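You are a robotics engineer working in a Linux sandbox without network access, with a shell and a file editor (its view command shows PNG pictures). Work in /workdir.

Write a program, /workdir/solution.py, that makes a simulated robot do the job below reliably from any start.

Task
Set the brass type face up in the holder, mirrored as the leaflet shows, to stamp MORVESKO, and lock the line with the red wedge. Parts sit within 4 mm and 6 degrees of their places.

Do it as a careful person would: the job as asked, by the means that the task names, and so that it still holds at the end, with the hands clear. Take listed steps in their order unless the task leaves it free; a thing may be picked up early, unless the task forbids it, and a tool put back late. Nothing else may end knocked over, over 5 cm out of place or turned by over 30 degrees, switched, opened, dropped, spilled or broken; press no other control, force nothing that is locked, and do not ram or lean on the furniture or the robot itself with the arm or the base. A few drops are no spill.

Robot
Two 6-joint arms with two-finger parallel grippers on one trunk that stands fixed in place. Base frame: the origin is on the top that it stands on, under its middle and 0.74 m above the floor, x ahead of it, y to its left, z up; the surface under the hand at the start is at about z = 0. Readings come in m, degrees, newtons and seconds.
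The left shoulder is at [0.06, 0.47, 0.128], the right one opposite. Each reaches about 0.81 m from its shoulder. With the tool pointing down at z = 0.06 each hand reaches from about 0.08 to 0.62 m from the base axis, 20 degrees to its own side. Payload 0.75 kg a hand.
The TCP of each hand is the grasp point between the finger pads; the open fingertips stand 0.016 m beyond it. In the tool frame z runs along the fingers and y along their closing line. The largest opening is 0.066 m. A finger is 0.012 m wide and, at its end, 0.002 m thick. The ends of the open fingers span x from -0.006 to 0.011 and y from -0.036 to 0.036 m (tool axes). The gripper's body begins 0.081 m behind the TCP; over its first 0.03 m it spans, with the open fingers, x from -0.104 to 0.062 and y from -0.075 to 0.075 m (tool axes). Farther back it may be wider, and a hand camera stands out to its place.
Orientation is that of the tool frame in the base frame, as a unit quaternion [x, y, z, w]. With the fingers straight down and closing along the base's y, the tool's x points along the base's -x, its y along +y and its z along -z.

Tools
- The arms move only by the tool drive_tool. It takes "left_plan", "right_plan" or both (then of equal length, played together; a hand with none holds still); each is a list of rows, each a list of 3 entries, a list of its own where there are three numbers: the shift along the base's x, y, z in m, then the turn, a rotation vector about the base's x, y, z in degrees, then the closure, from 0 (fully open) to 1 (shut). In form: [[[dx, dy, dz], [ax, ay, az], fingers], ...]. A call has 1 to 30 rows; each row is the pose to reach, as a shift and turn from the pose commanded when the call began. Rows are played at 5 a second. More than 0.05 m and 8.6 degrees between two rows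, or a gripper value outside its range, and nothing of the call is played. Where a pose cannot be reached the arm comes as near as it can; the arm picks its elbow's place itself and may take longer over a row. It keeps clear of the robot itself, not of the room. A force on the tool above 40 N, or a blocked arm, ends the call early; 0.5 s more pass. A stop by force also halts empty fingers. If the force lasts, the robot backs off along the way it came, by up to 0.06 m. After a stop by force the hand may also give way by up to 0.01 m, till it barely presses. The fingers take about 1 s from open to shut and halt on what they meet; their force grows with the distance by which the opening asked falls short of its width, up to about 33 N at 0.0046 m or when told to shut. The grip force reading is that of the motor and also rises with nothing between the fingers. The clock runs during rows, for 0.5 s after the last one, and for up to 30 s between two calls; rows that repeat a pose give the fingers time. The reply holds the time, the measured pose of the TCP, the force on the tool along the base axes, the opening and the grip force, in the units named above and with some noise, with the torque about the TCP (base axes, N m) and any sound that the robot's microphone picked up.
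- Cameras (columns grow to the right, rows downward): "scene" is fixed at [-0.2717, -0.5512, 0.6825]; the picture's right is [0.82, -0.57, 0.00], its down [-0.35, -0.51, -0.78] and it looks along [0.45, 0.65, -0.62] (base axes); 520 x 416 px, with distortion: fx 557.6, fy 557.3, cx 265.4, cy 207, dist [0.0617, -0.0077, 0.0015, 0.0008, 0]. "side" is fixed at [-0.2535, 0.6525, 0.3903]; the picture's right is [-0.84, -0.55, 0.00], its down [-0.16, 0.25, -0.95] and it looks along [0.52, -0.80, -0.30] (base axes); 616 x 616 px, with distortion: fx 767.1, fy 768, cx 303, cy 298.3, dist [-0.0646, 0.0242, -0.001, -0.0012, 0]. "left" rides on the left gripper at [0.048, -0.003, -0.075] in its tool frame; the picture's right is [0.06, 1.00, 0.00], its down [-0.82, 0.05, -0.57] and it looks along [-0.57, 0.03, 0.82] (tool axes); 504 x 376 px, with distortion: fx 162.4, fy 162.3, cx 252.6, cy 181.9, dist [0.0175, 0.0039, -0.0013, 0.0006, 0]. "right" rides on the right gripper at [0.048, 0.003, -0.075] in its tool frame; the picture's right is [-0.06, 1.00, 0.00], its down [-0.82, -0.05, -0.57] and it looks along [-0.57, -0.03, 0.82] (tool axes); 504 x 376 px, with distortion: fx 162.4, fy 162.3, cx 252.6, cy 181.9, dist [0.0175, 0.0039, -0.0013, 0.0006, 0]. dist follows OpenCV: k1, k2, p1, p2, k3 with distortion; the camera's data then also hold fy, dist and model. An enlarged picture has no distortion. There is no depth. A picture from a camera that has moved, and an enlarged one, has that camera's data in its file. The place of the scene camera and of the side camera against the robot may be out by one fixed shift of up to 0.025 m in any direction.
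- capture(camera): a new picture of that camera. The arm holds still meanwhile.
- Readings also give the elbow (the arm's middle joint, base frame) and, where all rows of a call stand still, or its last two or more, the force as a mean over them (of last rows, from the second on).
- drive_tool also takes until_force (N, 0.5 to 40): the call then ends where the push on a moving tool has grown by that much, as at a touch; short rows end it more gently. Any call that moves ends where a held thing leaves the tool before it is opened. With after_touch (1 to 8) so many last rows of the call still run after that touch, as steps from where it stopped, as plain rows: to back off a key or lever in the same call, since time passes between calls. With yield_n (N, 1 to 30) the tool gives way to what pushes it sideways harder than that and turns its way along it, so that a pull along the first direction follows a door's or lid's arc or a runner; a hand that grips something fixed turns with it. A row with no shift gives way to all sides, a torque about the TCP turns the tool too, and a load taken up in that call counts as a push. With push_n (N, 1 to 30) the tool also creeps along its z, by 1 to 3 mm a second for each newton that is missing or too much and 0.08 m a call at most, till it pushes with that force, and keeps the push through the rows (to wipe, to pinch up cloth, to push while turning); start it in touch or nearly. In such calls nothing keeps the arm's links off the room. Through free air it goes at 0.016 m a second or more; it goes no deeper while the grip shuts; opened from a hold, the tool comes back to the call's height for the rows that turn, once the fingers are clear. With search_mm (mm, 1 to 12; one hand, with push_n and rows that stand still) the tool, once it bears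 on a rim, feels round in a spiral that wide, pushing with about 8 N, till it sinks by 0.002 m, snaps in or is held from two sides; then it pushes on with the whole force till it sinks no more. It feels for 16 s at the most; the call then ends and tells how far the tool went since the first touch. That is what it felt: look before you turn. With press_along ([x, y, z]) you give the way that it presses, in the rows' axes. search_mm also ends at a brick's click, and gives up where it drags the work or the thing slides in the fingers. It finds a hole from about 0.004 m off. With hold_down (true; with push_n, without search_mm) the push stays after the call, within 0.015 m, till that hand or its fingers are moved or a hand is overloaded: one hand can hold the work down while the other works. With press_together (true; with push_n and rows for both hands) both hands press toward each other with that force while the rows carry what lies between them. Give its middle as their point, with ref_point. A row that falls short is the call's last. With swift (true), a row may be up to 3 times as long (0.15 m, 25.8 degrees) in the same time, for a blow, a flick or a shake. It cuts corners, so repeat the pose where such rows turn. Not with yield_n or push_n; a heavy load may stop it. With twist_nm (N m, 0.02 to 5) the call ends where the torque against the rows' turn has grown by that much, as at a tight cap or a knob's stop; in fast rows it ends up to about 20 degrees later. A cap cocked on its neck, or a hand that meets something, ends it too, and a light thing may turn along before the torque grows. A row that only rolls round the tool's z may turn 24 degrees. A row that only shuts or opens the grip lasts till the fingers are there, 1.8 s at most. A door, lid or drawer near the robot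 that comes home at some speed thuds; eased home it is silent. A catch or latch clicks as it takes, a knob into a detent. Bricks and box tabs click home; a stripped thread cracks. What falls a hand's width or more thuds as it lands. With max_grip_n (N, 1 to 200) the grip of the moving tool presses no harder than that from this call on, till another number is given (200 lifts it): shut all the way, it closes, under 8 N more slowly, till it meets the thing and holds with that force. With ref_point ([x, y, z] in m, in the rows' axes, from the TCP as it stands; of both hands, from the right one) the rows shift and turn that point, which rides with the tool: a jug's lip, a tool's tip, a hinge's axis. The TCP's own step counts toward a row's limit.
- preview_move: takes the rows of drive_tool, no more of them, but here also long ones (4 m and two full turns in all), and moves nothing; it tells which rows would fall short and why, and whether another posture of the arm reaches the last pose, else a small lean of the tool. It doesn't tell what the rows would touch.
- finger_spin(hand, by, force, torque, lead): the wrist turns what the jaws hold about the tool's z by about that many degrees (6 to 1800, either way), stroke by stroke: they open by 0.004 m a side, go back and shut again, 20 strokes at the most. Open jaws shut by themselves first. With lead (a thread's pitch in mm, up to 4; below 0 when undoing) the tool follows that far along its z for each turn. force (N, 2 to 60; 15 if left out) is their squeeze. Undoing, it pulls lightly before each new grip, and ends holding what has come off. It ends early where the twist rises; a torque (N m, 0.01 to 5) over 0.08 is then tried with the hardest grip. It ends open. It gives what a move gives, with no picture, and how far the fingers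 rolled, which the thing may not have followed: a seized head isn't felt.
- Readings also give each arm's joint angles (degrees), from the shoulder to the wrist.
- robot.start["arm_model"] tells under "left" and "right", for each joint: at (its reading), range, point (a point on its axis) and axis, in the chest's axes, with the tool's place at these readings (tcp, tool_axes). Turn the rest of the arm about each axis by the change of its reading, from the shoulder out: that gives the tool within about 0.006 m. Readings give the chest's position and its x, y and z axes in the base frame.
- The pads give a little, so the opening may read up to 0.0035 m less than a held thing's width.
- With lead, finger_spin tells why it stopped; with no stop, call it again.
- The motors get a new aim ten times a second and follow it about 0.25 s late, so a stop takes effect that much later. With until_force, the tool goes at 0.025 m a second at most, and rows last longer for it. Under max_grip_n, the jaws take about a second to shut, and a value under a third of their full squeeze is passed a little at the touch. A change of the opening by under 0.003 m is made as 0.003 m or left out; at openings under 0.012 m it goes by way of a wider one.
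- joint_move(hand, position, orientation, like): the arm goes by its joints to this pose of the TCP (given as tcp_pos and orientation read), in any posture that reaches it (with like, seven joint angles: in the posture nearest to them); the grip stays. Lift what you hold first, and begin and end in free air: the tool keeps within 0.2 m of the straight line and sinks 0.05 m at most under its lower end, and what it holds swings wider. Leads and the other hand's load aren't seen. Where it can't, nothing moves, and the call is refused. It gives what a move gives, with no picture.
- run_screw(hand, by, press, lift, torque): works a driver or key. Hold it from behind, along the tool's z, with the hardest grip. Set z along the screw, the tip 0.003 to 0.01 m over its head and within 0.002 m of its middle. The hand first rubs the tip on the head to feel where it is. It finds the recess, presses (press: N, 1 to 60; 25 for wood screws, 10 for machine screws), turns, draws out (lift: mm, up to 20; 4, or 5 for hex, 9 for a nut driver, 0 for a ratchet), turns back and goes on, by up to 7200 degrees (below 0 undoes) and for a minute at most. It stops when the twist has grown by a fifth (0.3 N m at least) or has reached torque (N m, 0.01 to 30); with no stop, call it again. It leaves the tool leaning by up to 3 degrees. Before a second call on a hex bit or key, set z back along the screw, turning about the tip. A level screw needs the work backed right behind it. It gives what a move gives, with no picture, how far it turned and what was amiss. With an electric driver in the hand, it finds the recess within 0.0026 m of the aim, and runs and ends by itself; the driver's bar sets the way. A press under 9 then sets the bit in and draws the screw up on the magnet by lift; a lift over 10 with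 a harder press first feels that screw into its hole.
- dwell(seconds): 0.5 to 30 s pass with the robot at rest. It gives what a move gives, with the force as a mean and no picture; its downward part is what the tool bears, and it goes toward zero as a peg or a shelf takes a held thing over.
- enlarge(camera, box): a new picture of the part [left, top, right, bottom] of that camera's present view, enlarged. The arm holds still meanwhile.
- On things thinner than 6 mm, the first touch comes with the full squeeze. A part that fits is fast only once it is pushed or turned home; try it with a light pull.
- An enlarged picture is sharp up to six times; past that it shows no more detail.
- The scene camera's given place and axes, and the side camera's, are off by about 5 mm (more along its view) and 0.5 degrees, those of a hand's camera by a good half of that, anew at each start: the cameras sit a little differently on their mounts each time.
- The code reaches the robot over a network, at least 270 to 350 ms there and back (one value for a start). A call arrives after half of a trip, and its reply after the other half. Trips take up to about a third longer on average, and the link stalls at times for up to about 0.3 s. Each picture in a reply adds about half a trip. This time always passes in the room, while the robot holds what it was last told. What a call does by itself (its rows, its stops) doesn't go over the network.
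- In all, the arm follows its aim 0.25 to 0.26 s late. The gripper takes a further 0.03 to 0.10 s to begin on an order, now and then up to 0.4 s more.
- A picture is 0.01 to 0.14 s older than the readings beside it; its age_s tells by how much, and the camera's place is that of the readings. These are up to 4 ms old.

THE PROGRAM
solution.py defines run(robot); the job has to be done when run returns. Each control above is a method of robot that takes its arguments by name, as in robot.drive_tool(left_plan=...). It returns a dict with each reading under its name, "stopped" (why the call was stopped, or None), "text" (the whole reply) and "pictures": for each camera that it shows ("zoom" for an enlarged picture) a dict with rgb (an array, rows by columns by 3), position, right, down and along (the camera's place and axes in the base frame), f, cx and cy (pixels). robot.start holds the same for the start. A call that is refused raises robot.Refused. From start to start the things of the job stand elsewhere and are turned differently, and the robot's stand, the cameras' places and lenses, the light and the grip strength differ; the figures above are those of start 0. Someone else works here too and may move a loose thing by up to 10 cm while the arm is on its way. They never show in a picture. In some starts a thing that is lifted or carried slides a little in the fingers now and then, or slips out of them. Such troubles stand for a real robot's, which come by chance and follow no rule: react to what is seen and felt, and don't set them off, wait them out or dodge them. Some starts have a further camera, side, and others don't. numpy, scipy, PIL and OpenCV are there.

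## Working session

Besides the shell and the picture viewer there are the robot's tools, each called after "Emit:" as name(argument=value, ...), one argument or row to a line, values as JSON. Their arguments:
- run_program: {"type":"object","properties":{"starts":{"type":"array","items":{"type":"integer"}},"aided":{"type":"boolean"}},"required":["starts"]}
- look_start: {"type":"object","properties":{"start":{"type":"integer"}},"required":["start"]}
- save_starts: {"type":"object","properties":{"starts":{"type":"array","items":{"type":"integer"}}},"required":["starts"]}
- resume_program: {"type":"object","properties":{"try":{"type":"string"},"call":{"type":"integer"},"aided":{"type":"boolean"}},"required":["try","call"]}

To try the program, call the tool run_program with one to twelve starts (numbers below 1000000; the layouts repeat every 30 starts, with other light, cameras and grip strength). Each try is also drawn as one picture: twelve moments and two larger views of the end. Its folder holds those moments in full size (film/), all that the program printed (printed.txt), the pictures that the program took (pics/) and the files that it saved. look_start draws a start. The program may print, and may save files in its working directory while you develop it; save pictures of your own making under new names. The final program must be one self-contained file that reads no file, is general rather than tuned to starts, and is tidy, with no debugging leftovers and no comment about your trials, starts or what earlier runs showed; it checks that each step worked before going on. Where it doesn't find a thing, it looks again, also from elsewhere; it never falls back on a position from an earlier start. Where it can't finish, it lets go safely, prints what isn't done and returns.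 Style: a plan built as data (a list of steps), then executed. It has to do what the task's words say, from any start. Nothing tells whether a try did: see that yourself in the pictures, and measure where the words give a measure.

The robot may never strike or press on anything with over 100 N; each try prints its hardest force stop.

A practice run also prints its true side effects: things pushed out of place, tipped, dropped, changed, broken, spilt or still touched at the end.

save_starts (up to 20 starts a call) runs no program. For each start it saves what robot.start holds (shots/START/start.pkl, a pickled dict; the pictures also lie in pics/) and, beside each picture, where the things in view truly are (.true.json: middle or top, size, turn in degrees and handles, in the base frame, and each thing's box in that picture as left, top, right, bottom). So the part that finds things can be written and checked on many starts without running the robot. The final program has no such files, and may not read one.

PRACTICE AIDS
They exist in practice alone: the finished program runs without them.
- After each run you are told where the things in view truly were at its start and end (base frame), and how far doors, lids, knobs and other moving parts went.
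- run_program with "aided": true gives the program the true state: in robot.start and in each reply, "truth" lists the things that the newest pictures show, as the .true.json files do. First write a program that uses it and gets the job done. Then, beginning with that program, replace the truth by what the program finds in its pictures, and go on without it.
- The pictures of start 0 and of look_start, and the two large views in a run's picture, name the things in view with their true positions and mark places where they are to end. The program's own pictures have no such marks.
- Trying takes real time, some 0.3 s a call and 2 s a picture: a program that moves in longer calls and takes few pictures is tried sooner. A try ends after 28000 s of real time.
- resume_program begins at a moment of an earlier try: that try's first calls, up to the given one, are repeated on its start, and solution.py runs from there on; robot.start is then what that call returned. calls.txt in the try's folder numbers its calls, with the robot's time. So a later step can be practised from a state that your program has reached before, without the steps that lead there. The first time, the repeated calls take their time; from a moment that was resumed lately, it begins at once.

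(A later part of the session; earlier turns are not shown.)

```bash
cd /workdir; ls; wc -l src/*.py devtail.py; cat devtail.py; sed -n '/Done: set the E/,/Done: set the S/p' runs/016_start32/trace.txt | cut -c1-220
```

```text
__pycache__
build.sh
core.py
dev.py
devtail.py
kin.py
pics
runs
shots
solution.py
src
start0
tmp
vis.py
   134 src/10_geometry.py
   280 src/20_camera.py
   317 src/30_arm.py
   391 src/40_seeing.py
   190 src/50_room.py
   160 src/60_plans.py
   567 src/70_job.py
   109 devtail.py
  2148 total


# ======== development tracing
import pickle as _pk, time as _time, traceback as _tb
np.set_printoptions(precision=1, suppress=True, linewidth=220)
class _Rb:
    def __init__(s, r): s.r=r; s.start=r.start; s.Refused=r.Refused; s.n=0; s.t=0; s.notes=[]; s.last=r.start
    def __getattr__(s, name):
        f=getattr(s.r,name)
        def g(**kw):
            s.n+=1; out=f(**kw); s.t=out.get('t',s.t); s.last=out
            s.notes.append(('call',s.n,name,kw,{k:v for k,v in out.items() if k!='pictures'}))
            if out.get('stopped') or 'out of reach' in out.get('text','') or 'hear' in out.get('text','') or 'sound' in out.get('text',''):
                _say('!!',name,out.get('stopped'),[l for l in out['text'].split('\n') if 'reach' in l or 'sound' in l or 'hear' in l])
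            return out
        return g
_rb=None; _stack=[]
_tr=[]
def _say(*a): _tr.append(' '.join(map(str,('%4d %5.0f'%(_rb.n,_rb.t),'  '*len(_stack),*a))))
def _fmt(a):
    if isinstance(a,Piece): return '%s%s%s y%d%s'%(a.kind[:6],'' if a.sure else '?',a.place/MM,heading(a.frame[:3,0])/DEG,'' if a.upright else ' z%s'%(a.frame[:3,2]*10))
    if isinstance(a,Hold): return a.hand.name+' g%s'%(a.grip[:3,3]/MM)
    if isinstance(a,Hand): return a.name
    if isinstance(a,View): return 'view'
    if isinstance(a,np.ndarray) and a.shape==(4,4): return '%s y%d l%d'%(a[:3,3]/MM,heading(a[:3,0])/DEG,np.arccos(min(1,abs(a[2,2])))/DEG)
    if isinstance(a,np.ndarray): return str(a/MM)
    if isinstance(a,(tuple,list)): return ' '.join(map(_fmt,a))
    return str(a)
def _wrap(cls,name,before=True,after=False):
    f=getattr(cls,name)
    def g(self,*a,**k):
        if before: _say(name,_fmt(a))
        _stack.append(name)
        try: out=f(self,*a,**k)
        except Trouble as e:
            if not getattr(e,'told',0): e.told=1; _say('TROUBLE',e)
            raise
        finally: _stack.pop()
        if after: _say(name,'->',_fmt(out))
        return out
    setattr(cls,name,g)
for _n in ('pick','put_down','insert','recover','find_label'): _wrap(Job,_n)
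for _n in ('travel','examine','find','set_piece','inspect','restore_spares','note_spares','survey','sight_fingertips','press_wedge'): _wrap(Job,_n,False)
_wrap(Job,'relocate',False,True); _wrap(Bench,'replace'); _wrap(Planner,'next_move',False)
PLAN=[(t,getattr(Job,f.__name__),*a) for t,f,*a in PLAN]
def _wrapf(name,show):
    f=globals()[name]
    def g(*a,**k):
        out=f(*a,**k); s=show(out,*a)
        if s: _say(name,s)
        return out
    globals()[name]=g
_d=lambda a,b:'None' if a is None else str((difference(a,b)/[MM,MM,MM,DEG,DEG,DEG])[[0,1,5]])
_wrapf("refind",lambda o,v,p,*a:_stack[-1]!="relocate" and p.kind+' '+_d(o,p.frame))
_wrapf('fit_holder',lambda o,v,f,*a:_d(o,f))
_wrapf('bears_label',lambda o,*a:o is not None and str(o))
_wrapf('sight_fingers',lambda o,h:'%s %s %s'%(h.name,o,h.eye[:3,3]/MM))
def _hook(name,after):
    f=getattr(Hand,name)
    def g(self,*a,**k):
        out=f(self,*a,**k); after(self,out,a,k); return out
    setattr(Hand,name,g)
def _note(h,v,a,k):
    b=_job.bench
    _rb.notes.append(('view',_rb.n,h.name,v.frame,v.measured,h.eye,MAT_TINT/np.median(h.tints,0) if h.tints else np.ones(3),h.opening,list(_stack),
        [(p.kind,p.frame.copy(),p.sure) for p in b.loose+b.line],b.holder,_job.held and (_job.held[0].kind,_job.held[1].grip)))
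    if v.dist.any():
        m=difference(v.tip,h._before)
        if not v.measured or norm(m[:3])>2*MM: _say('look',h.name,v.measured,m[:3]/MM)
_look=Hand.look
def _l(self): self._before=self.tip; return _look(self)
Hand.look=_l
_hook('look',_note); _hook('zoom',_note)
_hook('move',lambda h,o,a,k:_stack and _stack[-1] in('insert','put_down','press_wedge') and k.get('pace',1)<7*MM and _say('moved',difference(h.tip,a[-1])[:3]/MM,np.array(h.reading[h.name+'_force'])))
_hook('settle',lambda h,o,a,k:norm(o[:3])>1.5*MM and _say('settle',o[:3]/MM))
_hook('set_opening',lambda h,o,a,k:a[0]==0 and _say('shut',round(h.opening/MM,2),h.reading[h.name+'_gripper_force']))
INJECT=3
_rng=None
_pick=Job.pick
def _drop(self,piece,hold):
    global _rng
    _pick(self,piece,hold)
    if INJECT:
        _rng=_rng or np.random.default_rng(int(abs(self.bench.holder[0,3])*1e7))
        _drop.n=getattr(_drop,'n',0)
        others=[p for p in self.bench.loose if p.sure and norm(p.place-piece.place)<0.13]
        if _drop.n<INJECT and others and _rng.random()<0.4:
            _drop.n+=1; o=min(others,key=lambda p:norm(p.place-piece.place)-0.05*(p.kind in 'TNA'))
            off=np.append((o.place-piece.place)[:2]+_rng.uniform(-16,16,2)*MM,_rng.uniform(0,25)*MM)
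            tip=shift(*off)@hold.hand.tip
            if hold.hand.slack(tip)>0 and clearance(self.bench.obstacles(),tip,30*MM)>0:
                self.travel(hold.hand,tip); hold.hand.move(tip)
                _say('INJECT drop onto',o.kind)
                hold.hand.set_opening(30*MM); hold.hand.set_opening(0); self.check_held()
Job.pick=_drop
_init=Job.__init__
def _i(self,robot):
    global _job; _init(self,robot); _job=self
Job.__init__=_i
_run=run
def run(robot):
    global _rb; _rb=_Rb(robot); t0=_time.time()
    import builtins
    globals()['print']=lambda *a,**k:_say(*a) if a[0]=='Done:' else builtins.print(*a,**k)
    try: _run(_rb)
    finally:
        b=_job.bench; _pk.dump(dict(notes=_rb.notes,mat=b.mat,leaflet=b.leaflet,origin=_job.hands[0].ruling.origin),open('notes.pkl','wb'))
        open('trace.txt','w').write('\n'.join(_tr)+'\n')
        print('troubles',sum('TROUBLE' in l for l in _tr),'time',round(_rb.t),'origin',_job.hands[0].ruling.origin*1000,'calls',_rb.n,'real',round(_time.time()-t0),'cpu',round(_time.process_time()))
 599   977  Done: set the E
 599   977    find_label S[ 278.  -312.    22.5] y69
 606   988      relocate -> [0.9 1.1 0. ]
 606   988      bears_label False
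 606   988    pick S[ 278.8 -310.8   22.5] y69 right g[0.  0.  3.5]
 611   998      relocate -> [-0.1 -1.3  0. ]
 614  1004      shut 16.9 32.7
 615  1005    insert 5
 621  1018      fit_holder [-0.2 -1.1 -0. ]
 621  1018      refind S [-0.  -0.4  0.1]
 623  1022      moved [-0.2 -0.1  0.1] [-0.5  0.3  2.5]
 624  1023      moved [-0.8  2.8 -1.5] [ 3.1 10.   3.4]
 625  1024      moved [-0.7  1.8  3.4] [ 1.   3.8 12.4]
 629  1028      refind S [-0.5  0.7  0.1]
 629  1028  Done: set the S
```

```bash
cd /workdir; cat src/70_job.py
```

```text
# ---------------------------------------------------------------------------- the job

HOVER = shift(z=35 * MM)
BEARINGS = np.arange(12) * 30 * DEG
ACROSS_LINE = np.array([0, 25, -25, 50, -50, 180, 155, -155, 130, -130]) * DEG
VIEWING_TURNS = np.array([hand_down(0, 0, 0, yaw * DEG, lean * DEG)
                          for yaw in range(0, 360, 30) for lean in (0, -18, 18)])

# Where each arm looks from: x, distance to its side, turn of the camera toward that side, lean.
SURVEY = [(0.25, 0.33, 90, -15), (0.26, 0.25, 90, 0), (0.25, 0.14, 90, 0), (0.25, 0.03, 90, 0),
          (0.24, 0.10, 160, 0), (0.26, 0.20, 20, -12), (0.27, 0.24, -60, 12)]
SEARCH = [(0.30, 0.42, 90, -15), (0.32, 0.30, 90, 0), (0.30, 0.17, 90, 0), (0.30, 0.06, 90, -10),
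          (0.21, 0.08, 90, -10), (0.17, 0.18, 90, 0), (0.16, 0.28, 90, 0)]


def turn_between(a, b):
    return abs((a - b + np.pi) % (2 * np.pi) - np.pi)


class Job:
    """The two arms at work; only one is over the bench at a time."""

    def __init__(self, robot):
        self.robot, ruling = robot, Ruling()
        self.hands = [Hand(robot, name, ruling) for name in ("left", "right")]
        self.bench = Bench([hand.chain.shoulder for hand in self.hands])
        self.planner = Planner(self.hands, self.bench)
        self.active = self.held = None
        self.doubts, self.holder_lost = 0, False

    # ---- getting about

    @staticmethod
    def parked(hand):
        return hand_down(0.27, hand.side * 0.45, 0.2, -hand.side * 0.5)

    def route(self, hand, goal):
        """Poses that lead up, across and over the goal without touching anything; or None."""
        obstacles = self.bench.obstacles(self.held and self.held[0])
        load = carry(inv(self.held[1].grip), hull_of(self.held[0].kind)) if self.held else ()

        def spare(tips):
            return clearance(obstacles, tips, hand.opening, load)

        for height, detour in product(TRAVEL_HEIGHTS, (None, 0.26, 0.32, 0.2)):
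            start, end = raised([hand.tip, goal], height)
            between = [] if detour is None else [shift(detour - tip[0, 3]) @ tip for tip in (start, end)]
            tips = [start, *between, end]
            joints = [hand.joints_for(tip) for tip in tips]
            way = hand.tip_at(np.vstack([hand.way(a, b, 20 * MM) for a, b in zip(joints, joints[1:])]))
            in_reach = hand.slack(way).min() > min(hand.slack(start), 0) - 4 * DEG * (detour is None)
            if in_reach and spare(way) >= min(0, spare(hand.tip), spare(goal)) - 0.1 * MM:
                return tips
        return None

    def engage(self, hand):
        """Make this the working hand, after moving the other one aside."""
        other, self.active = self.active, self.active or hand
        if other not in (None, hand):
            self.travel(other, self.parked(other))
            self.active = hand

    def travel(self, hand, goal):
        self.engage(hand)
        tips = self.route(hand, goal)
        if tips is None:
            self.planner.failed += [goal, inv(HOVER) @ goal]
            raise Trouble("no free way for the arm")
        if tips[0][2, 3] > hand.tip[2, 3] + 10 * MM:
            hand.move(tips[0])
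        hand.move(*tips[1:])
        if norm(difference(hand.tip, goal)[:3]) > 5 * MM:
            hand.move(goal)

    # ---- looking

    def look(self, hand):
        view = hand.look()
        if self.bench.holder is not None:
            if self.held:
                self.held[0].frame = view.tip @ inv(self.held[1].grip)
            self.bench.notice(view.without([(self.held[0].frame, np.full(3, 15 * MM))] if self.held else []))
        return view

    def sweep(self, stations):
        """Wide pictures by both arms from these stations."""
        views = []
        for hand in sorted(self.hands, key=lambda hand: hand is not self.active):
            self.open_wide(hand)
            for x, y, yaw, lean in stations:
                tip = hand_down(x, hand.side * y, 0.115, -hand.side * yaw * DEG, lean * DEG)
                if hand.slack(tip) > 0 and clearance(self.bench.obstacles(), tip, FULL_OPENING) > 0:
                    self.travel(hand, tip)
                    views.append(self.look(hand))
        return views

    def open_wide(self, hand):
        if hand.closure > 0:
            self.travel(hand, raised(hand.tip, TRAVEL_HEIGHTS[0]))
            hand.set_opening(FULL_OPENING)

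    def viewpoints(self, place, bearings):
        """Hands and poses that show a place at a slant from these compass directions, nearest first."""
        options = []
        for hand, bearing in product(self.hands, bearings):
            eye, tips = place + 0.15 * np.array([0.65 * np.cos(bearing), 0.65 * np.sin(bearing), 1]), VIEWING_TURNS.copy()
            tips[:, :3, 3] = eye - tips[:, :3, :3] @ hand.eye[:3, 3]
            right, down, ahead = ((place - eye) @ (tips @ hand.eye)[:, :3, :3]).T
            above_fingers = (np.abs(right) < 0.8 * ahead) & (down < -0.4 * ahead)
            between_fingers = (np.abs(right) < 0.12 * ahead) & (down < 0.25 * ahead)
            costs = (np.abs(hand.joints_for(tips) - hand.joints).sum(1) + 10 * (1 + tips[:, 2, 2]) + 2 * strain(hand, tips)
                     + 3 * (hand is not self.active) + 2 * (self.bench.inside_mat(eye) < 0))
            usable = (down > -0.85 * ahead) & (above_fingers | between_fingers) & np.isfinite(costs)
            options += [(cost, hand, tip) for cost, tip in zip(costs[usable], tips[usable])]
        return [option[1:] for option in sorted(options, key=lambda option: option[0])]

    def view_of(self, place, bearings, radius=27 * MM):
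        """An enlarged picture of a place from one of these compass directions, or None."""
        for hand, tip in self.viewpoints(place, bearings):
            untried = all(norm(tip - failed) > 0.01 for failed in self.planner.failed)
            if untried and clearance(self.bench.obstacles(), tip, FULL_OPENING) > 3 * MM:
                self.open_wide(hand)
                self.travel(hand, tip)
                return hand.zoom(self.look(hand), place, radius)
        return None

    def wedge_in_slot(self, view, middles):
        """The wedge, if it stands in the slot at about one of these places."""
        seat = self.bench.seat(len(LINE)).frame
        for middle in middles:
            if self.bench.in_slot(middle) and abs(middle[2] - seat[2, 3]) < MM:
                frame = fit_wedge(view, seat @ shift(x=carry(inv(seat), middle)[0]))
                return None if frame is None else Piece(WEDGE, frame)
        return None

    def examine(self, rough):
        """Find out what a roughly known piece is and how it lies."""
        bench, kind = self.bench, WEDGE if rough.kind == WEDGE else UNREAD
        bearings, silhouettes, piece = ACROSS_LINE if bench.over_holder(rough.place) else BEARINGS, [], None
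        for tries in range(1, 6):
            lying = piece is not None and abs(piece.frame[2, 2]) < 0.7
            toward_face = BEARINGS[turn_between(BEARINGS, heading(piece.frame[:3, 2])) < 25 * DEG] if lying else ()
            neighbours = bench.neighbours(rough)
            radius = (40 if neighbours or bench.over_holder(rough.place) else 30) * MM
            view = self.view_of(rough.place, toward_face, radius) or self.view_of(rough.place, bearings, radius)
            if view is None:
                break
            for other in neighbours:
                frame = refind(view, other)
                other.frame = other.frame if frame is None else frame
            taken = heading(view.frame[:3, 3] - rough.place)
            bearings = bearings[turn_between(bearings, taken) > (70 if tries < 3 else 40) * DEG]
            silhouette = Silhouette(bench.masked(view, rough), kind, rough.place, bench.in_slot(rough.place))
            if silhouette.found:
                silhouettes.append(silhouette)
                height = meeting_point(silhouettes)[2] if len(silhouettes) > 1 else rough.place[2]
                rough.frame = shift(*view.at_height(silhouette.middle, np.clip(height, 7 * MM, 60 * MM)))
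                middles = bench.standing_places(view, rough.place)
                piece = self.wedge_in_slot(view, middles) if kind == WEDGE else read_upright(view, middles)
                piece = None if piece is None or bench.knows(piece) else piece
            elif tries > len(silhouettes) + 1:
                break
            if piece is None and len(silhouettes) >= 3:
                piece = make_out(silhouettes, kind)
            if piece is not None and (piece.kind != UNREAD or tries > 3):
                break
        if piece is None and len(silhouettes) == 2:
            piece = make_out(silhouettes, kind)
        bench.replace(rough, piece)

    def examine_all(self):
        while rough := [piece for piece in self.bench.loose if not piece.sure]:
            here = self.active.tip[:3, 3]
            self.examine(min(rough, key=lambda piece: norm(piece.place - here) + (piece.place[1] * self.active.side < 0)))

    def find_label(self, piece):
        """Turn the frame of a letter that looks alike both ways round so that its label is at its foot."""
        frames, unviewed = [piece.frame @ spin(z=angle * DEG) for angle in ALIKE_TURNS[piece.kind]], BEARINGS
        for _ in range(4):
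            sides = np.array([heading(-frame[:3, 1]) for frame in frames])
            shown = (turn_between(unviewed[:, None], sides) < 53 * DEG).sum(1)
            view = next(filter(None, (self.view_of(piece.place, unviewed[shown == count]) for count in (2, 1))), None)
            if view is None:
                break
            unviewed = unviewed[turn_between(unviewed, heading(view.frame[:3, 3] - piece.place)) > 20 * DEG]
            offset = self.relocate(view, piece)
            labels = [bears_label(self.bench.masked(view, piece), shift(*offset) @ frame) for frame in frames]
            frames = [shift(*offset) @ frame for frame, label in zip(frames, labels) if (label if any(labels) else label is None)]
            if len(frames) < 2:
                break
        piece.frame, piece.sense_known = (frames or [piece.frame])[0], len(frames) == 1 or self.doubts > 1
        self.doubts += len(frames) != 1

    def relocate(self, view, piece):
        """Update a loose piece from a close picture; returns how far it lay from where it was thought to be."""
        frame = self.bench.refind(view, piece)
        if frame is None:
            piece.sure, self.bench.dismissed = False, []
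            raise Trouble(f"the {piece.kind} is not where it was")
        offset, piece.frame = frame[:3, 3] - piece.place, frame
        return offset

    def find(self, kind):
        """A loose piece of this kind; failing that, a fallen type whose face could not be read for sure."""
        for stations in ((), SURVEY[:4], SEARCH):
            if stations is SEARCH:
                self.bench.dismissed = []
            if stations:
                self.sweep(stations)
            self.examine_all()
            found = [piece for piece in self.bench.loose if piece.kind == kind]
            if found:
                return min(found, key=lambda piece: piece.place[1] - self.bench.in_slot(piece.place))
            fallen = [piece for piece in self.bench.loose if piece.kind == UNREAD
                      or stations is SEARCH and piece.kind in GLYPHS and not piece.upright]
            if fallen and stations and kind != WEDGE:
                return fallen[0]
        raise Trouble(f"the {kind} can't be found")

    # ---- handling

    def pick(self, piece, hold):
        hand, width = hold.hand, hold.width(piece.kind)
        self.travel(hand, HOVER @ piece.frame @ hold.grip)
        hand.set_opening(width + hold.finger_room)
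        if norm(self.relocate(hand.zoom(self.look(hand), piece.place, 27 * MM), piece)) > 8 * MM:
            raise Trouble(f"the {piece.kind} has moved")
        tip = piece.frame @ hold.grip
        overlap = -self.planner.spare(hold, piece, piece.frame)
        if hand.slack(tip) < -0.2 * DEG or overlap > (6 if hold.rough else 2.5) * MM:
            raise Trouble(f"no room to take the {piece.kind}")
        up = np.cross(tip[:3, 1], np.cross((0, 0, 1), tip[:3, 1]))
        hand.settle(shift(*up * 19 * MM) @ tip)
        piece.sure = False
        self.planner.failed.append(tip)
        hand.move(tip, pace=10 * MM)
        if norm(difference(hand.tip, tip)[:3]) > 7 * MM:
            raise Trouble(f"the fingers didn't come down beside the {piece.kind}")
        if norm(difference(hand.tip, tip)[:3]) > 1.2 * MM:
            hand.settle(tip, (1.2 * MM, 1.2 * MM, 0.8 * MM), tries=2)
        hand.set_opening(0)
        tolerance = 12 if hold.rough else 4 if piece.kind == UNREAD else 1.3
        if hand.opening < 8 * MM or abs(hand.opening + 0.85 * MM - width) > tolerance * MM:
            hand.set_opening(max(width, hand.opening) + FINGER_ROOM)
            raise Trouble(f"the fingers didn't close squarely on the {piece.kind}")
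        self.planner.failed.pop()
        self.bench.loose.remove(piece)
        piece.sure = True
        self.held = piece, replace(hold, grip=hold.grip @ shift(*carry(inv(tip), hand.tip[:3, 3]) * (1, 0, 1)))
        hand.move(HOVER @ tip, pace=12 * MM, free=False)

    def check_held(self):
        piece, hold = self.held
        if hold.hand.opening < 8 * MM:
            raise Trouble(f"the {piece.kind} slipped out")

    def release(self):
        piece, hold = self.held
        self.check_held()
        piece.frame = hold.hand.tip @ inv(hold.grip)
        hold.hand.set_opening(hold.hand.opening + MM + FINGER_ROOM)
        self.held = None
        self.bench.loose.append(piece)
        hold.hand.move(shift(z=40 * MM) @ hold.hand.tip, pace=12 * MM, free=False)

    def put_down(self, goal):
        """Set the held piece on the mat; one that was tipped on the way has to be examined anew."""
        piece, hold = self.held
        tip, was_upright = goal @ hold.grip, piece.upright
        self.travel(hold.hand, HOVER @ tip)
        self.check_held()
        self.look(hold.hand)
        if self.bench.room_at(goal[:3, 3]) < 18 * MM:
            raise Trouble("something is in the way on the mat")
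        hold.hand.settle(shift(z=8 * MM) @ tip, (1.5 * MM,) * 3)
        hold.hand.move(shift(z=-2 * MM) @ tip, pace=4 * MM, free=False)
        if hold.hand.tip[2, 3] > tip[2, 3] + MM:
            hold.hand.move(shift(z=-5 * MM) @ tip, pace=4 * MM, free=False)
        piece.sure = was_upright and goal[2, 2] > 0.999 and not hold.rough
        self.release()
        piece.frame = shift(*(piece.place - goal[:3, 3]) * (1, 1, 0)) @ goal

    def aim_at_seat(self, index):
        """Measure the holder and the held piece in one picture; a piece that has slid is to be taken anew."""
        piece, hold = self.held
        self.travel(hold.hand, HOVER @ self.bench.seat(index).entry @ hold.grip)
        self.check_held()
        wide = self.look(hold.hand)
        view = hold.hand.zoom(wide, piece.place - (0, 0, 8 * MM), 40 * MM)
        holder = fit_holder([view.without([piece.box])], self.bench.holder)
        if holder is None:
            self.holder_lost = True
            raise Trouble("the holder is not where it was")
        self.bench.holder = holder
        if any(self.bench.over_holder(other.place) for other in self.bench.loose):
            raise Trouble("something lies on the holder")
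        piece.frame = view.tip @ inv(hold.grip)
        seen = refind(view.without([self.bench.handle]), piece)
        if seen is None or norm(seen[:3, 3] - piece.place) > (2 + self.doubts) * MM:
            self.doubts += 1
            raise Trouble(f"the {piece.kind} has slid in the fingers")
        hold.grip = shift(x=piece.frame[:3, 0] @ (piece.place - seen[:3, 3])) @ hold.grip

    def enter_slot(self, index, aside):
        """Lower the held piece to just above the slot's floor; False if it comes to rest on the rim."""
        self.aim_at_seat(index)
        hold = self.held[1]
        entry = self.bench.seat(index).entry @ shift(y=aside) @ hold.grip
        hold.hand.settle(shift(z=15 * MM) @ entry, (0.4 * MM, MM, MM))
        hold.hand.move(shift(z=2 * MM) @ entry, pace=6 * MM, free=False)
        return hold.hand.tip[2, 3] < entry[2, 3] + 7.5 * MM

    def insert(self, index):
        """Lower the held piece into the slot, slide it against the line and press it onto the floor."""
        piece, hold = self.held
        if not any(self.enter_slot(index, aside * MM) for aside in (0, 0, 1.3, -1.3)):
            raise Trouble(f"the {piece.kind} doesn't go into the slot")
        hand, seat = hold.hand, self.bench.seat(index).frame
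        seated, overshoot = seat @ hold.grip, (0 if piece.kind == WEDGE else MM) * seat[:3, 0]
        hand.move(shift(*2 * overshoot + (0, 0, 2 * MM)) @ seated, pace=3 * MM, free=False)
        hand.move(shift(*overshoot - (0, 0, 3 * MM)) @ seated, pace=3 * MM, free=False)
        self.release()
        piece.frame = seat
        if not self.is_seated(hand.zoom(self.look(hand), piece.place, 35 * MM), piece, min(self.doubts / 3, 1)):
            piece.sure, self.doubts = False, self.doubts + 1
            raise Trouble(f"the {piece.kind} doesn't sit right")
        self.bench.loose.remove(piece)
        self.bench.line.append(piece)
        self.doubts = 0

    def is_seated(self, view, piece, leniency):
        """Whether a piece shows in its seat; one that stands proud shows off to the side."""
        seen = self.bench.refind(view, piece)
        if seen is None:
            return False
        offset = inv(piece.frame) @ seen
        limits = (np.array([3.0, 1.8]) + leniency * np.array([1.5, 1.2])) * MM
        return np.all(np.abs(offset[:2, 3]) < limits) and abs(heading(offset[:3, 0])) < 8 * DEG

    def recover(self):
        """After trouble: lift the hand clear, and set down or look for what it held."""
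        hand = self.active
        if hand is None:
            return
        if not hand.aim_known:
            hand.back_off(TRAVEL_HEIGHTS[0])
        if self.held and hand.opening < 8 * MM:
            piece, self.held = self.held[0], None
            below = shift(*hand.tip[:2, 3], self.bench.rough_height(hand.tip[:3, 3]))
            self.bench.loose.append(Piece(piece.kind, below, sure=False))
            self.bench.dismissed = []
        if self.held:
            piece, hold = self.held
            frame = hand.tip @ inv(hold.grip)
            rests = [rest for rest in FACES if can_set_down(rest @ hold.grip)]
            rest = min(rests, key=lambda rest: norm(rest[2, :3] - frame[2, :3]), default=pose(frame[:3, :3]))
            goal = self.planner.put_down(hold, piece, rest)
            if goal is None:
                raise Trouble("no place to set the piece down")
            self.put_down(goal)
            piece.sure = False
        if self.holder_lost:
            self.survey()

    # ---- the steps

    def get_ready(self):
        for hand in self.hands:
            hand.take_stand(hand.joints_for(self.parked(hand)))
            hand.find_swing_limit()
            if not hand.aim_known:
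                raise Trouble("an arm was stopped")

    def survey(self):
        """Calibrate the arms on the mat's ruling, and find the mat, the holder, the leaflet and the pieces."""
        views = []
        for stations in (SURVEY, SEARCH):
            views += [view for view in self.sweep(stations) if view.measured]
            mat = find_mat(views) if views else None
            holder = None if mat is None else find_holder(views, mat)
            if holder is not None:
                self.bench.mat, self.bench.holder, self.bench.leaflet = mat, holder, find_leaflet(views, mat)
                self.holder_lost = False
                for view in views:
                    self.bench.notice(view)
                return
        raise Trouble("the holder can't be found")

    def sight_fingertips(self):
        """Show each camera its own fingertips against bare mat."""
        for hand in sorted(self.hands, key=lambda hand: hand is not self.active):
            self.open_wide(hand)
            tips = np.array([hand_down(x, y, 0.065, yaw * DEG) for x, y, _ in self.bench.free_spots()
                             for yaw in range(0, 360, 45)])
            eyes, fingers = (tips @ hand.eye)[:, None, :3, 3], finger_outline(FULL_OPENING)[0][::8]
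            sights = fingers @ np.swapaxes(tips[:, :3, :3], 1, 2) + tips[:, None, :3, 3] - eyes
            behind = eyes + sights * (MAT_Z + 5 * MM - eyes[..., 2:]) / sights[..., 2:]
            costs = strain(hand, tips) - np.minimum(self.bench.room_at(behind), 25 * MM).mean(1) / MM
            costs += 0.1 * np.abs(hand.joints_for(tips) - hand.joints).sum(1)
            free = (tips[k] for k in np.argsort(costs)
                    if np.isfinite(costs[k]) and clearance(self.bench.obstacles(), tips[k], FULL_OPENING) > 8 * MM)
            for tip in islice(free, 0, 40, 5):
                self.travel(hand, tip)
                if sight_fingers(hand):
                    break
            else:
                raise Trouble("the fingertips can't be seen")

    def clear_holder(self, strays):
        """Take a loose piece off the holder; where none can be reached, the end of the line has to go first."""
        for piece in strays:
            move = self.planner.clearing_move(piece)
            if move is not None:
                self.pick(piece, move[0])
                return self.put_down(move[1])
        strays[0].sure = False
        self.bench.loose += self.bench.line[-1:]
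        del self.bench.line[-1:]
        raise Trouble(f"there is no way to get the {strays[0].kind} off the holder")

    def take_toward(self, piece, seat):
        """Make the next move with a piece; True if it is then held ready for its seat."""
        if piece.upright and piece.in_doubt:
            self.find_label(piece)
        move = self.planner.next_move(piece, seat)
        if move is None:
            piece.sure = False
            raise Trouble(f"there is no way to take hold of the {piece.kind}")
        hold, stopover = move
        self.pick(piece, hold)
        if stopover is not None:
            self.put_down(stopover)
        return stopover is None

    def set_piece(self, last):
        """Work till the line is set up to this place of the sequence."""
        for _ in range(24):
            index = len(self.bench.line)
            if index > last:
                return
            piece = self.find(SEQUENCE[index])
            strays = [other for other in self.bench.loose if self.bench.over_holder(other.place)]
            if strays and (strays != [piece] or piece.kind == WEDGE or not piece.upright):
                self.clear_holder(sorted(strays, key=lambda stray: -stray.place[2]))
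            elif self.take_toward(piece, self.bench.seat(index)):
                self.insert(index)
        raise Trouble("the piece doesn't get to its seat")

    def note_spares(self):
        """Read all types, and remember where those stand that the line doesn't need."""
        self.examine_all()
        spares = [piece for piece in self.bench.loose if piece.upright and piece.kind in set(GLYPHS) - set(LINE)]
        for piece in spares:
            if piece.in_doubt:
                self.find_label(piece)
        self.bench.spare_seats = [Seat(piece.kind, piece.frame, piece.frame) for piece in spares]

    def restore_spares(self):
        """Put back any spare type that has been knocked out of its place."""
        for seat in self.bench.spare_seats:
            for _ in range(8):
                piece = self.find(seat.kind)
                view = self.view_of(piece.place, BEARINGS)
                if view is not None:
                    self.relocate(view, piece)
                offsets = np.array([difference(piece.frame @ spin(z=angle * DEG), seat.frame)
                                    for angle in ALIKE_TURNS.get(piece.kind, (0,))])
                if norm(offsets[0, :3]) < 30 * MM and norm(offsets[:, 3:], axis=1).min() < 24 * DEG:
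                    break
                if self.take_toward(piece, seat):
                    self.put_down(seat.frame)
            else:
                raise Trouble(f"the spare {seat.kind} doesn't get back to its place")

    def press_wedge(self):
        """Push the wedge home with the shut fingers."""
        wedge = self.bench.line[-1]
        top = wedge.frame @ shift(z=WEDGE_SIZE[2] / 2)
        holds = [Hold(hand, grip_from(np.array([0, 0, -1]), np.array([0, sign, 0]), lean * DEG, 0), abs(lean) / 12)
                 for hand, sign, lean in product(self.hands, (1, -1), (0, 10, -10, 20, -20, 30, -30))]
        hold = min((hold for hold in holds if clearance(self.bench.obstacles(wedge), top @ hold.grip, 0) > -MM),
                   key=lambda hold: self.planner.effort(hold, top) + 0.3 * (hold.hand is not self.active))
        hand, tip = hold.hand, top @ hold.grip
        self.travel(hand, HOVER @ tip)
        self.look(hand)
        hand.set_opening(0)
        hand.settle(shift(z=8 * MM) @ tip, (MM, MM, 1.5 * MM))
        hand.move(shift(z=-13 * MM) @ tip, pace=3 * MM, free=False)
        height = hand.tip[2, 3] - tip[2, 3]
        hand.move(HOVER @ tip, pace=10 * MM, free=False)
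        if height > 3 * MM:
            raise Trouble("the wedge stands proud")

    def inspect(self):
        """Look at the line from its side, where a piece that stands proud shows too; set anew what is amiss."""
        bench = self.bench
        if len(bench.line) < len(SEQUENCE):
            self.set_piece(len(LINE))
            self.press_wedge()
        for first in range(0, len(SEQUENCE), 3):
            doubtful, sides = bench.line[first:first + 3], ACROSS_LINE
            for _ in range(3):
                view = self.view_of(bench.line[first + 1].place, sides, 36 * MM) if doubtful else None
                if view is not None:
                    sides = sides[turn_between(sides, heading(view.frame[:3, 3] - bench.line[first + 1].place)) > 20 * DEG]
                    doubtful = [piece for piece in doubtful if not self.is_seated(view, piece, 1)]
            if doubtful:
                index = bench.line.index(doubtful[0])
                bench.loose += bench.line[index:]
                bench.line, doubtful[0].sure = bench.line[:index], False
                raise Trouble(f"the {doubtful[0].kind} doesn't sit right")

    def withdraw(self):
        hand = self.active
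        if hand is not None:
            self.travel(hand, self.parked(hand))
            hand.set_opening(FULL_OPENING)

    def let_go(self):
        """Lower what is still held onto whatever is below it, and open the fingers."""
        if self.held:
            hand = self.held[1].hand
            try:
                hand.play([hand.joints_for(shift(z=MAT_Z - hand.tip[2, 3]) @ hand.tip)], until_force=8)
            except Halted:
                pass
            self.held = None
            hand.set_opening(hand.opening + FINGER_ROOM)
            hand.back_off(TRAVEL_HEIGHTS[0])

    def attempt(self, action, *arguments, tries=16):
        """Do a step, recovering from trouble in between; returns what went wrong at last, or None."""
        trouble = None
        for _ in range(tries):
            try:
                if trouble is not None:
                    self.recover()
                return action(self, *arguments)
            except (Trouble, self.robot.Refused) as error:
                trouble = error
        return trouble


PLAN = [
    ("move the arms aside", Job.get_ready),
    ("survey the bench", Job.survey),
    ("sight the fingertips", Job.sight_fingertips),
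    ("read the types", Job.note_spares),
    *[(f"set the {letter}", Job.set_piece, index) for index, letter in enumerate(LINE)],
    ("put in the wedge", Job.set_piece, len(LINE)),
    ("push the wedge home", Job.press_wedge),
    ("check the spare types", Job.restore_spares),
    ("inspect the line", Job.inspect),
    ("take the hands clear", Job.withdraw),
]


def run(robot):
    job = Job(robot)
    for number, (title, *step) in enumerate(PLAN):
        trouble = job.attempt(*step)
        if trouble is not None:
            for action in (Job.recover, Job.let_go, Job.withdraw):
                job.attempt(action, tries=2)
            print(f"Stopped because {trouble}. Not done: " + "; ".join(step[0] for step in PLAN[number:]))
            return
        print("Done:", title)
```

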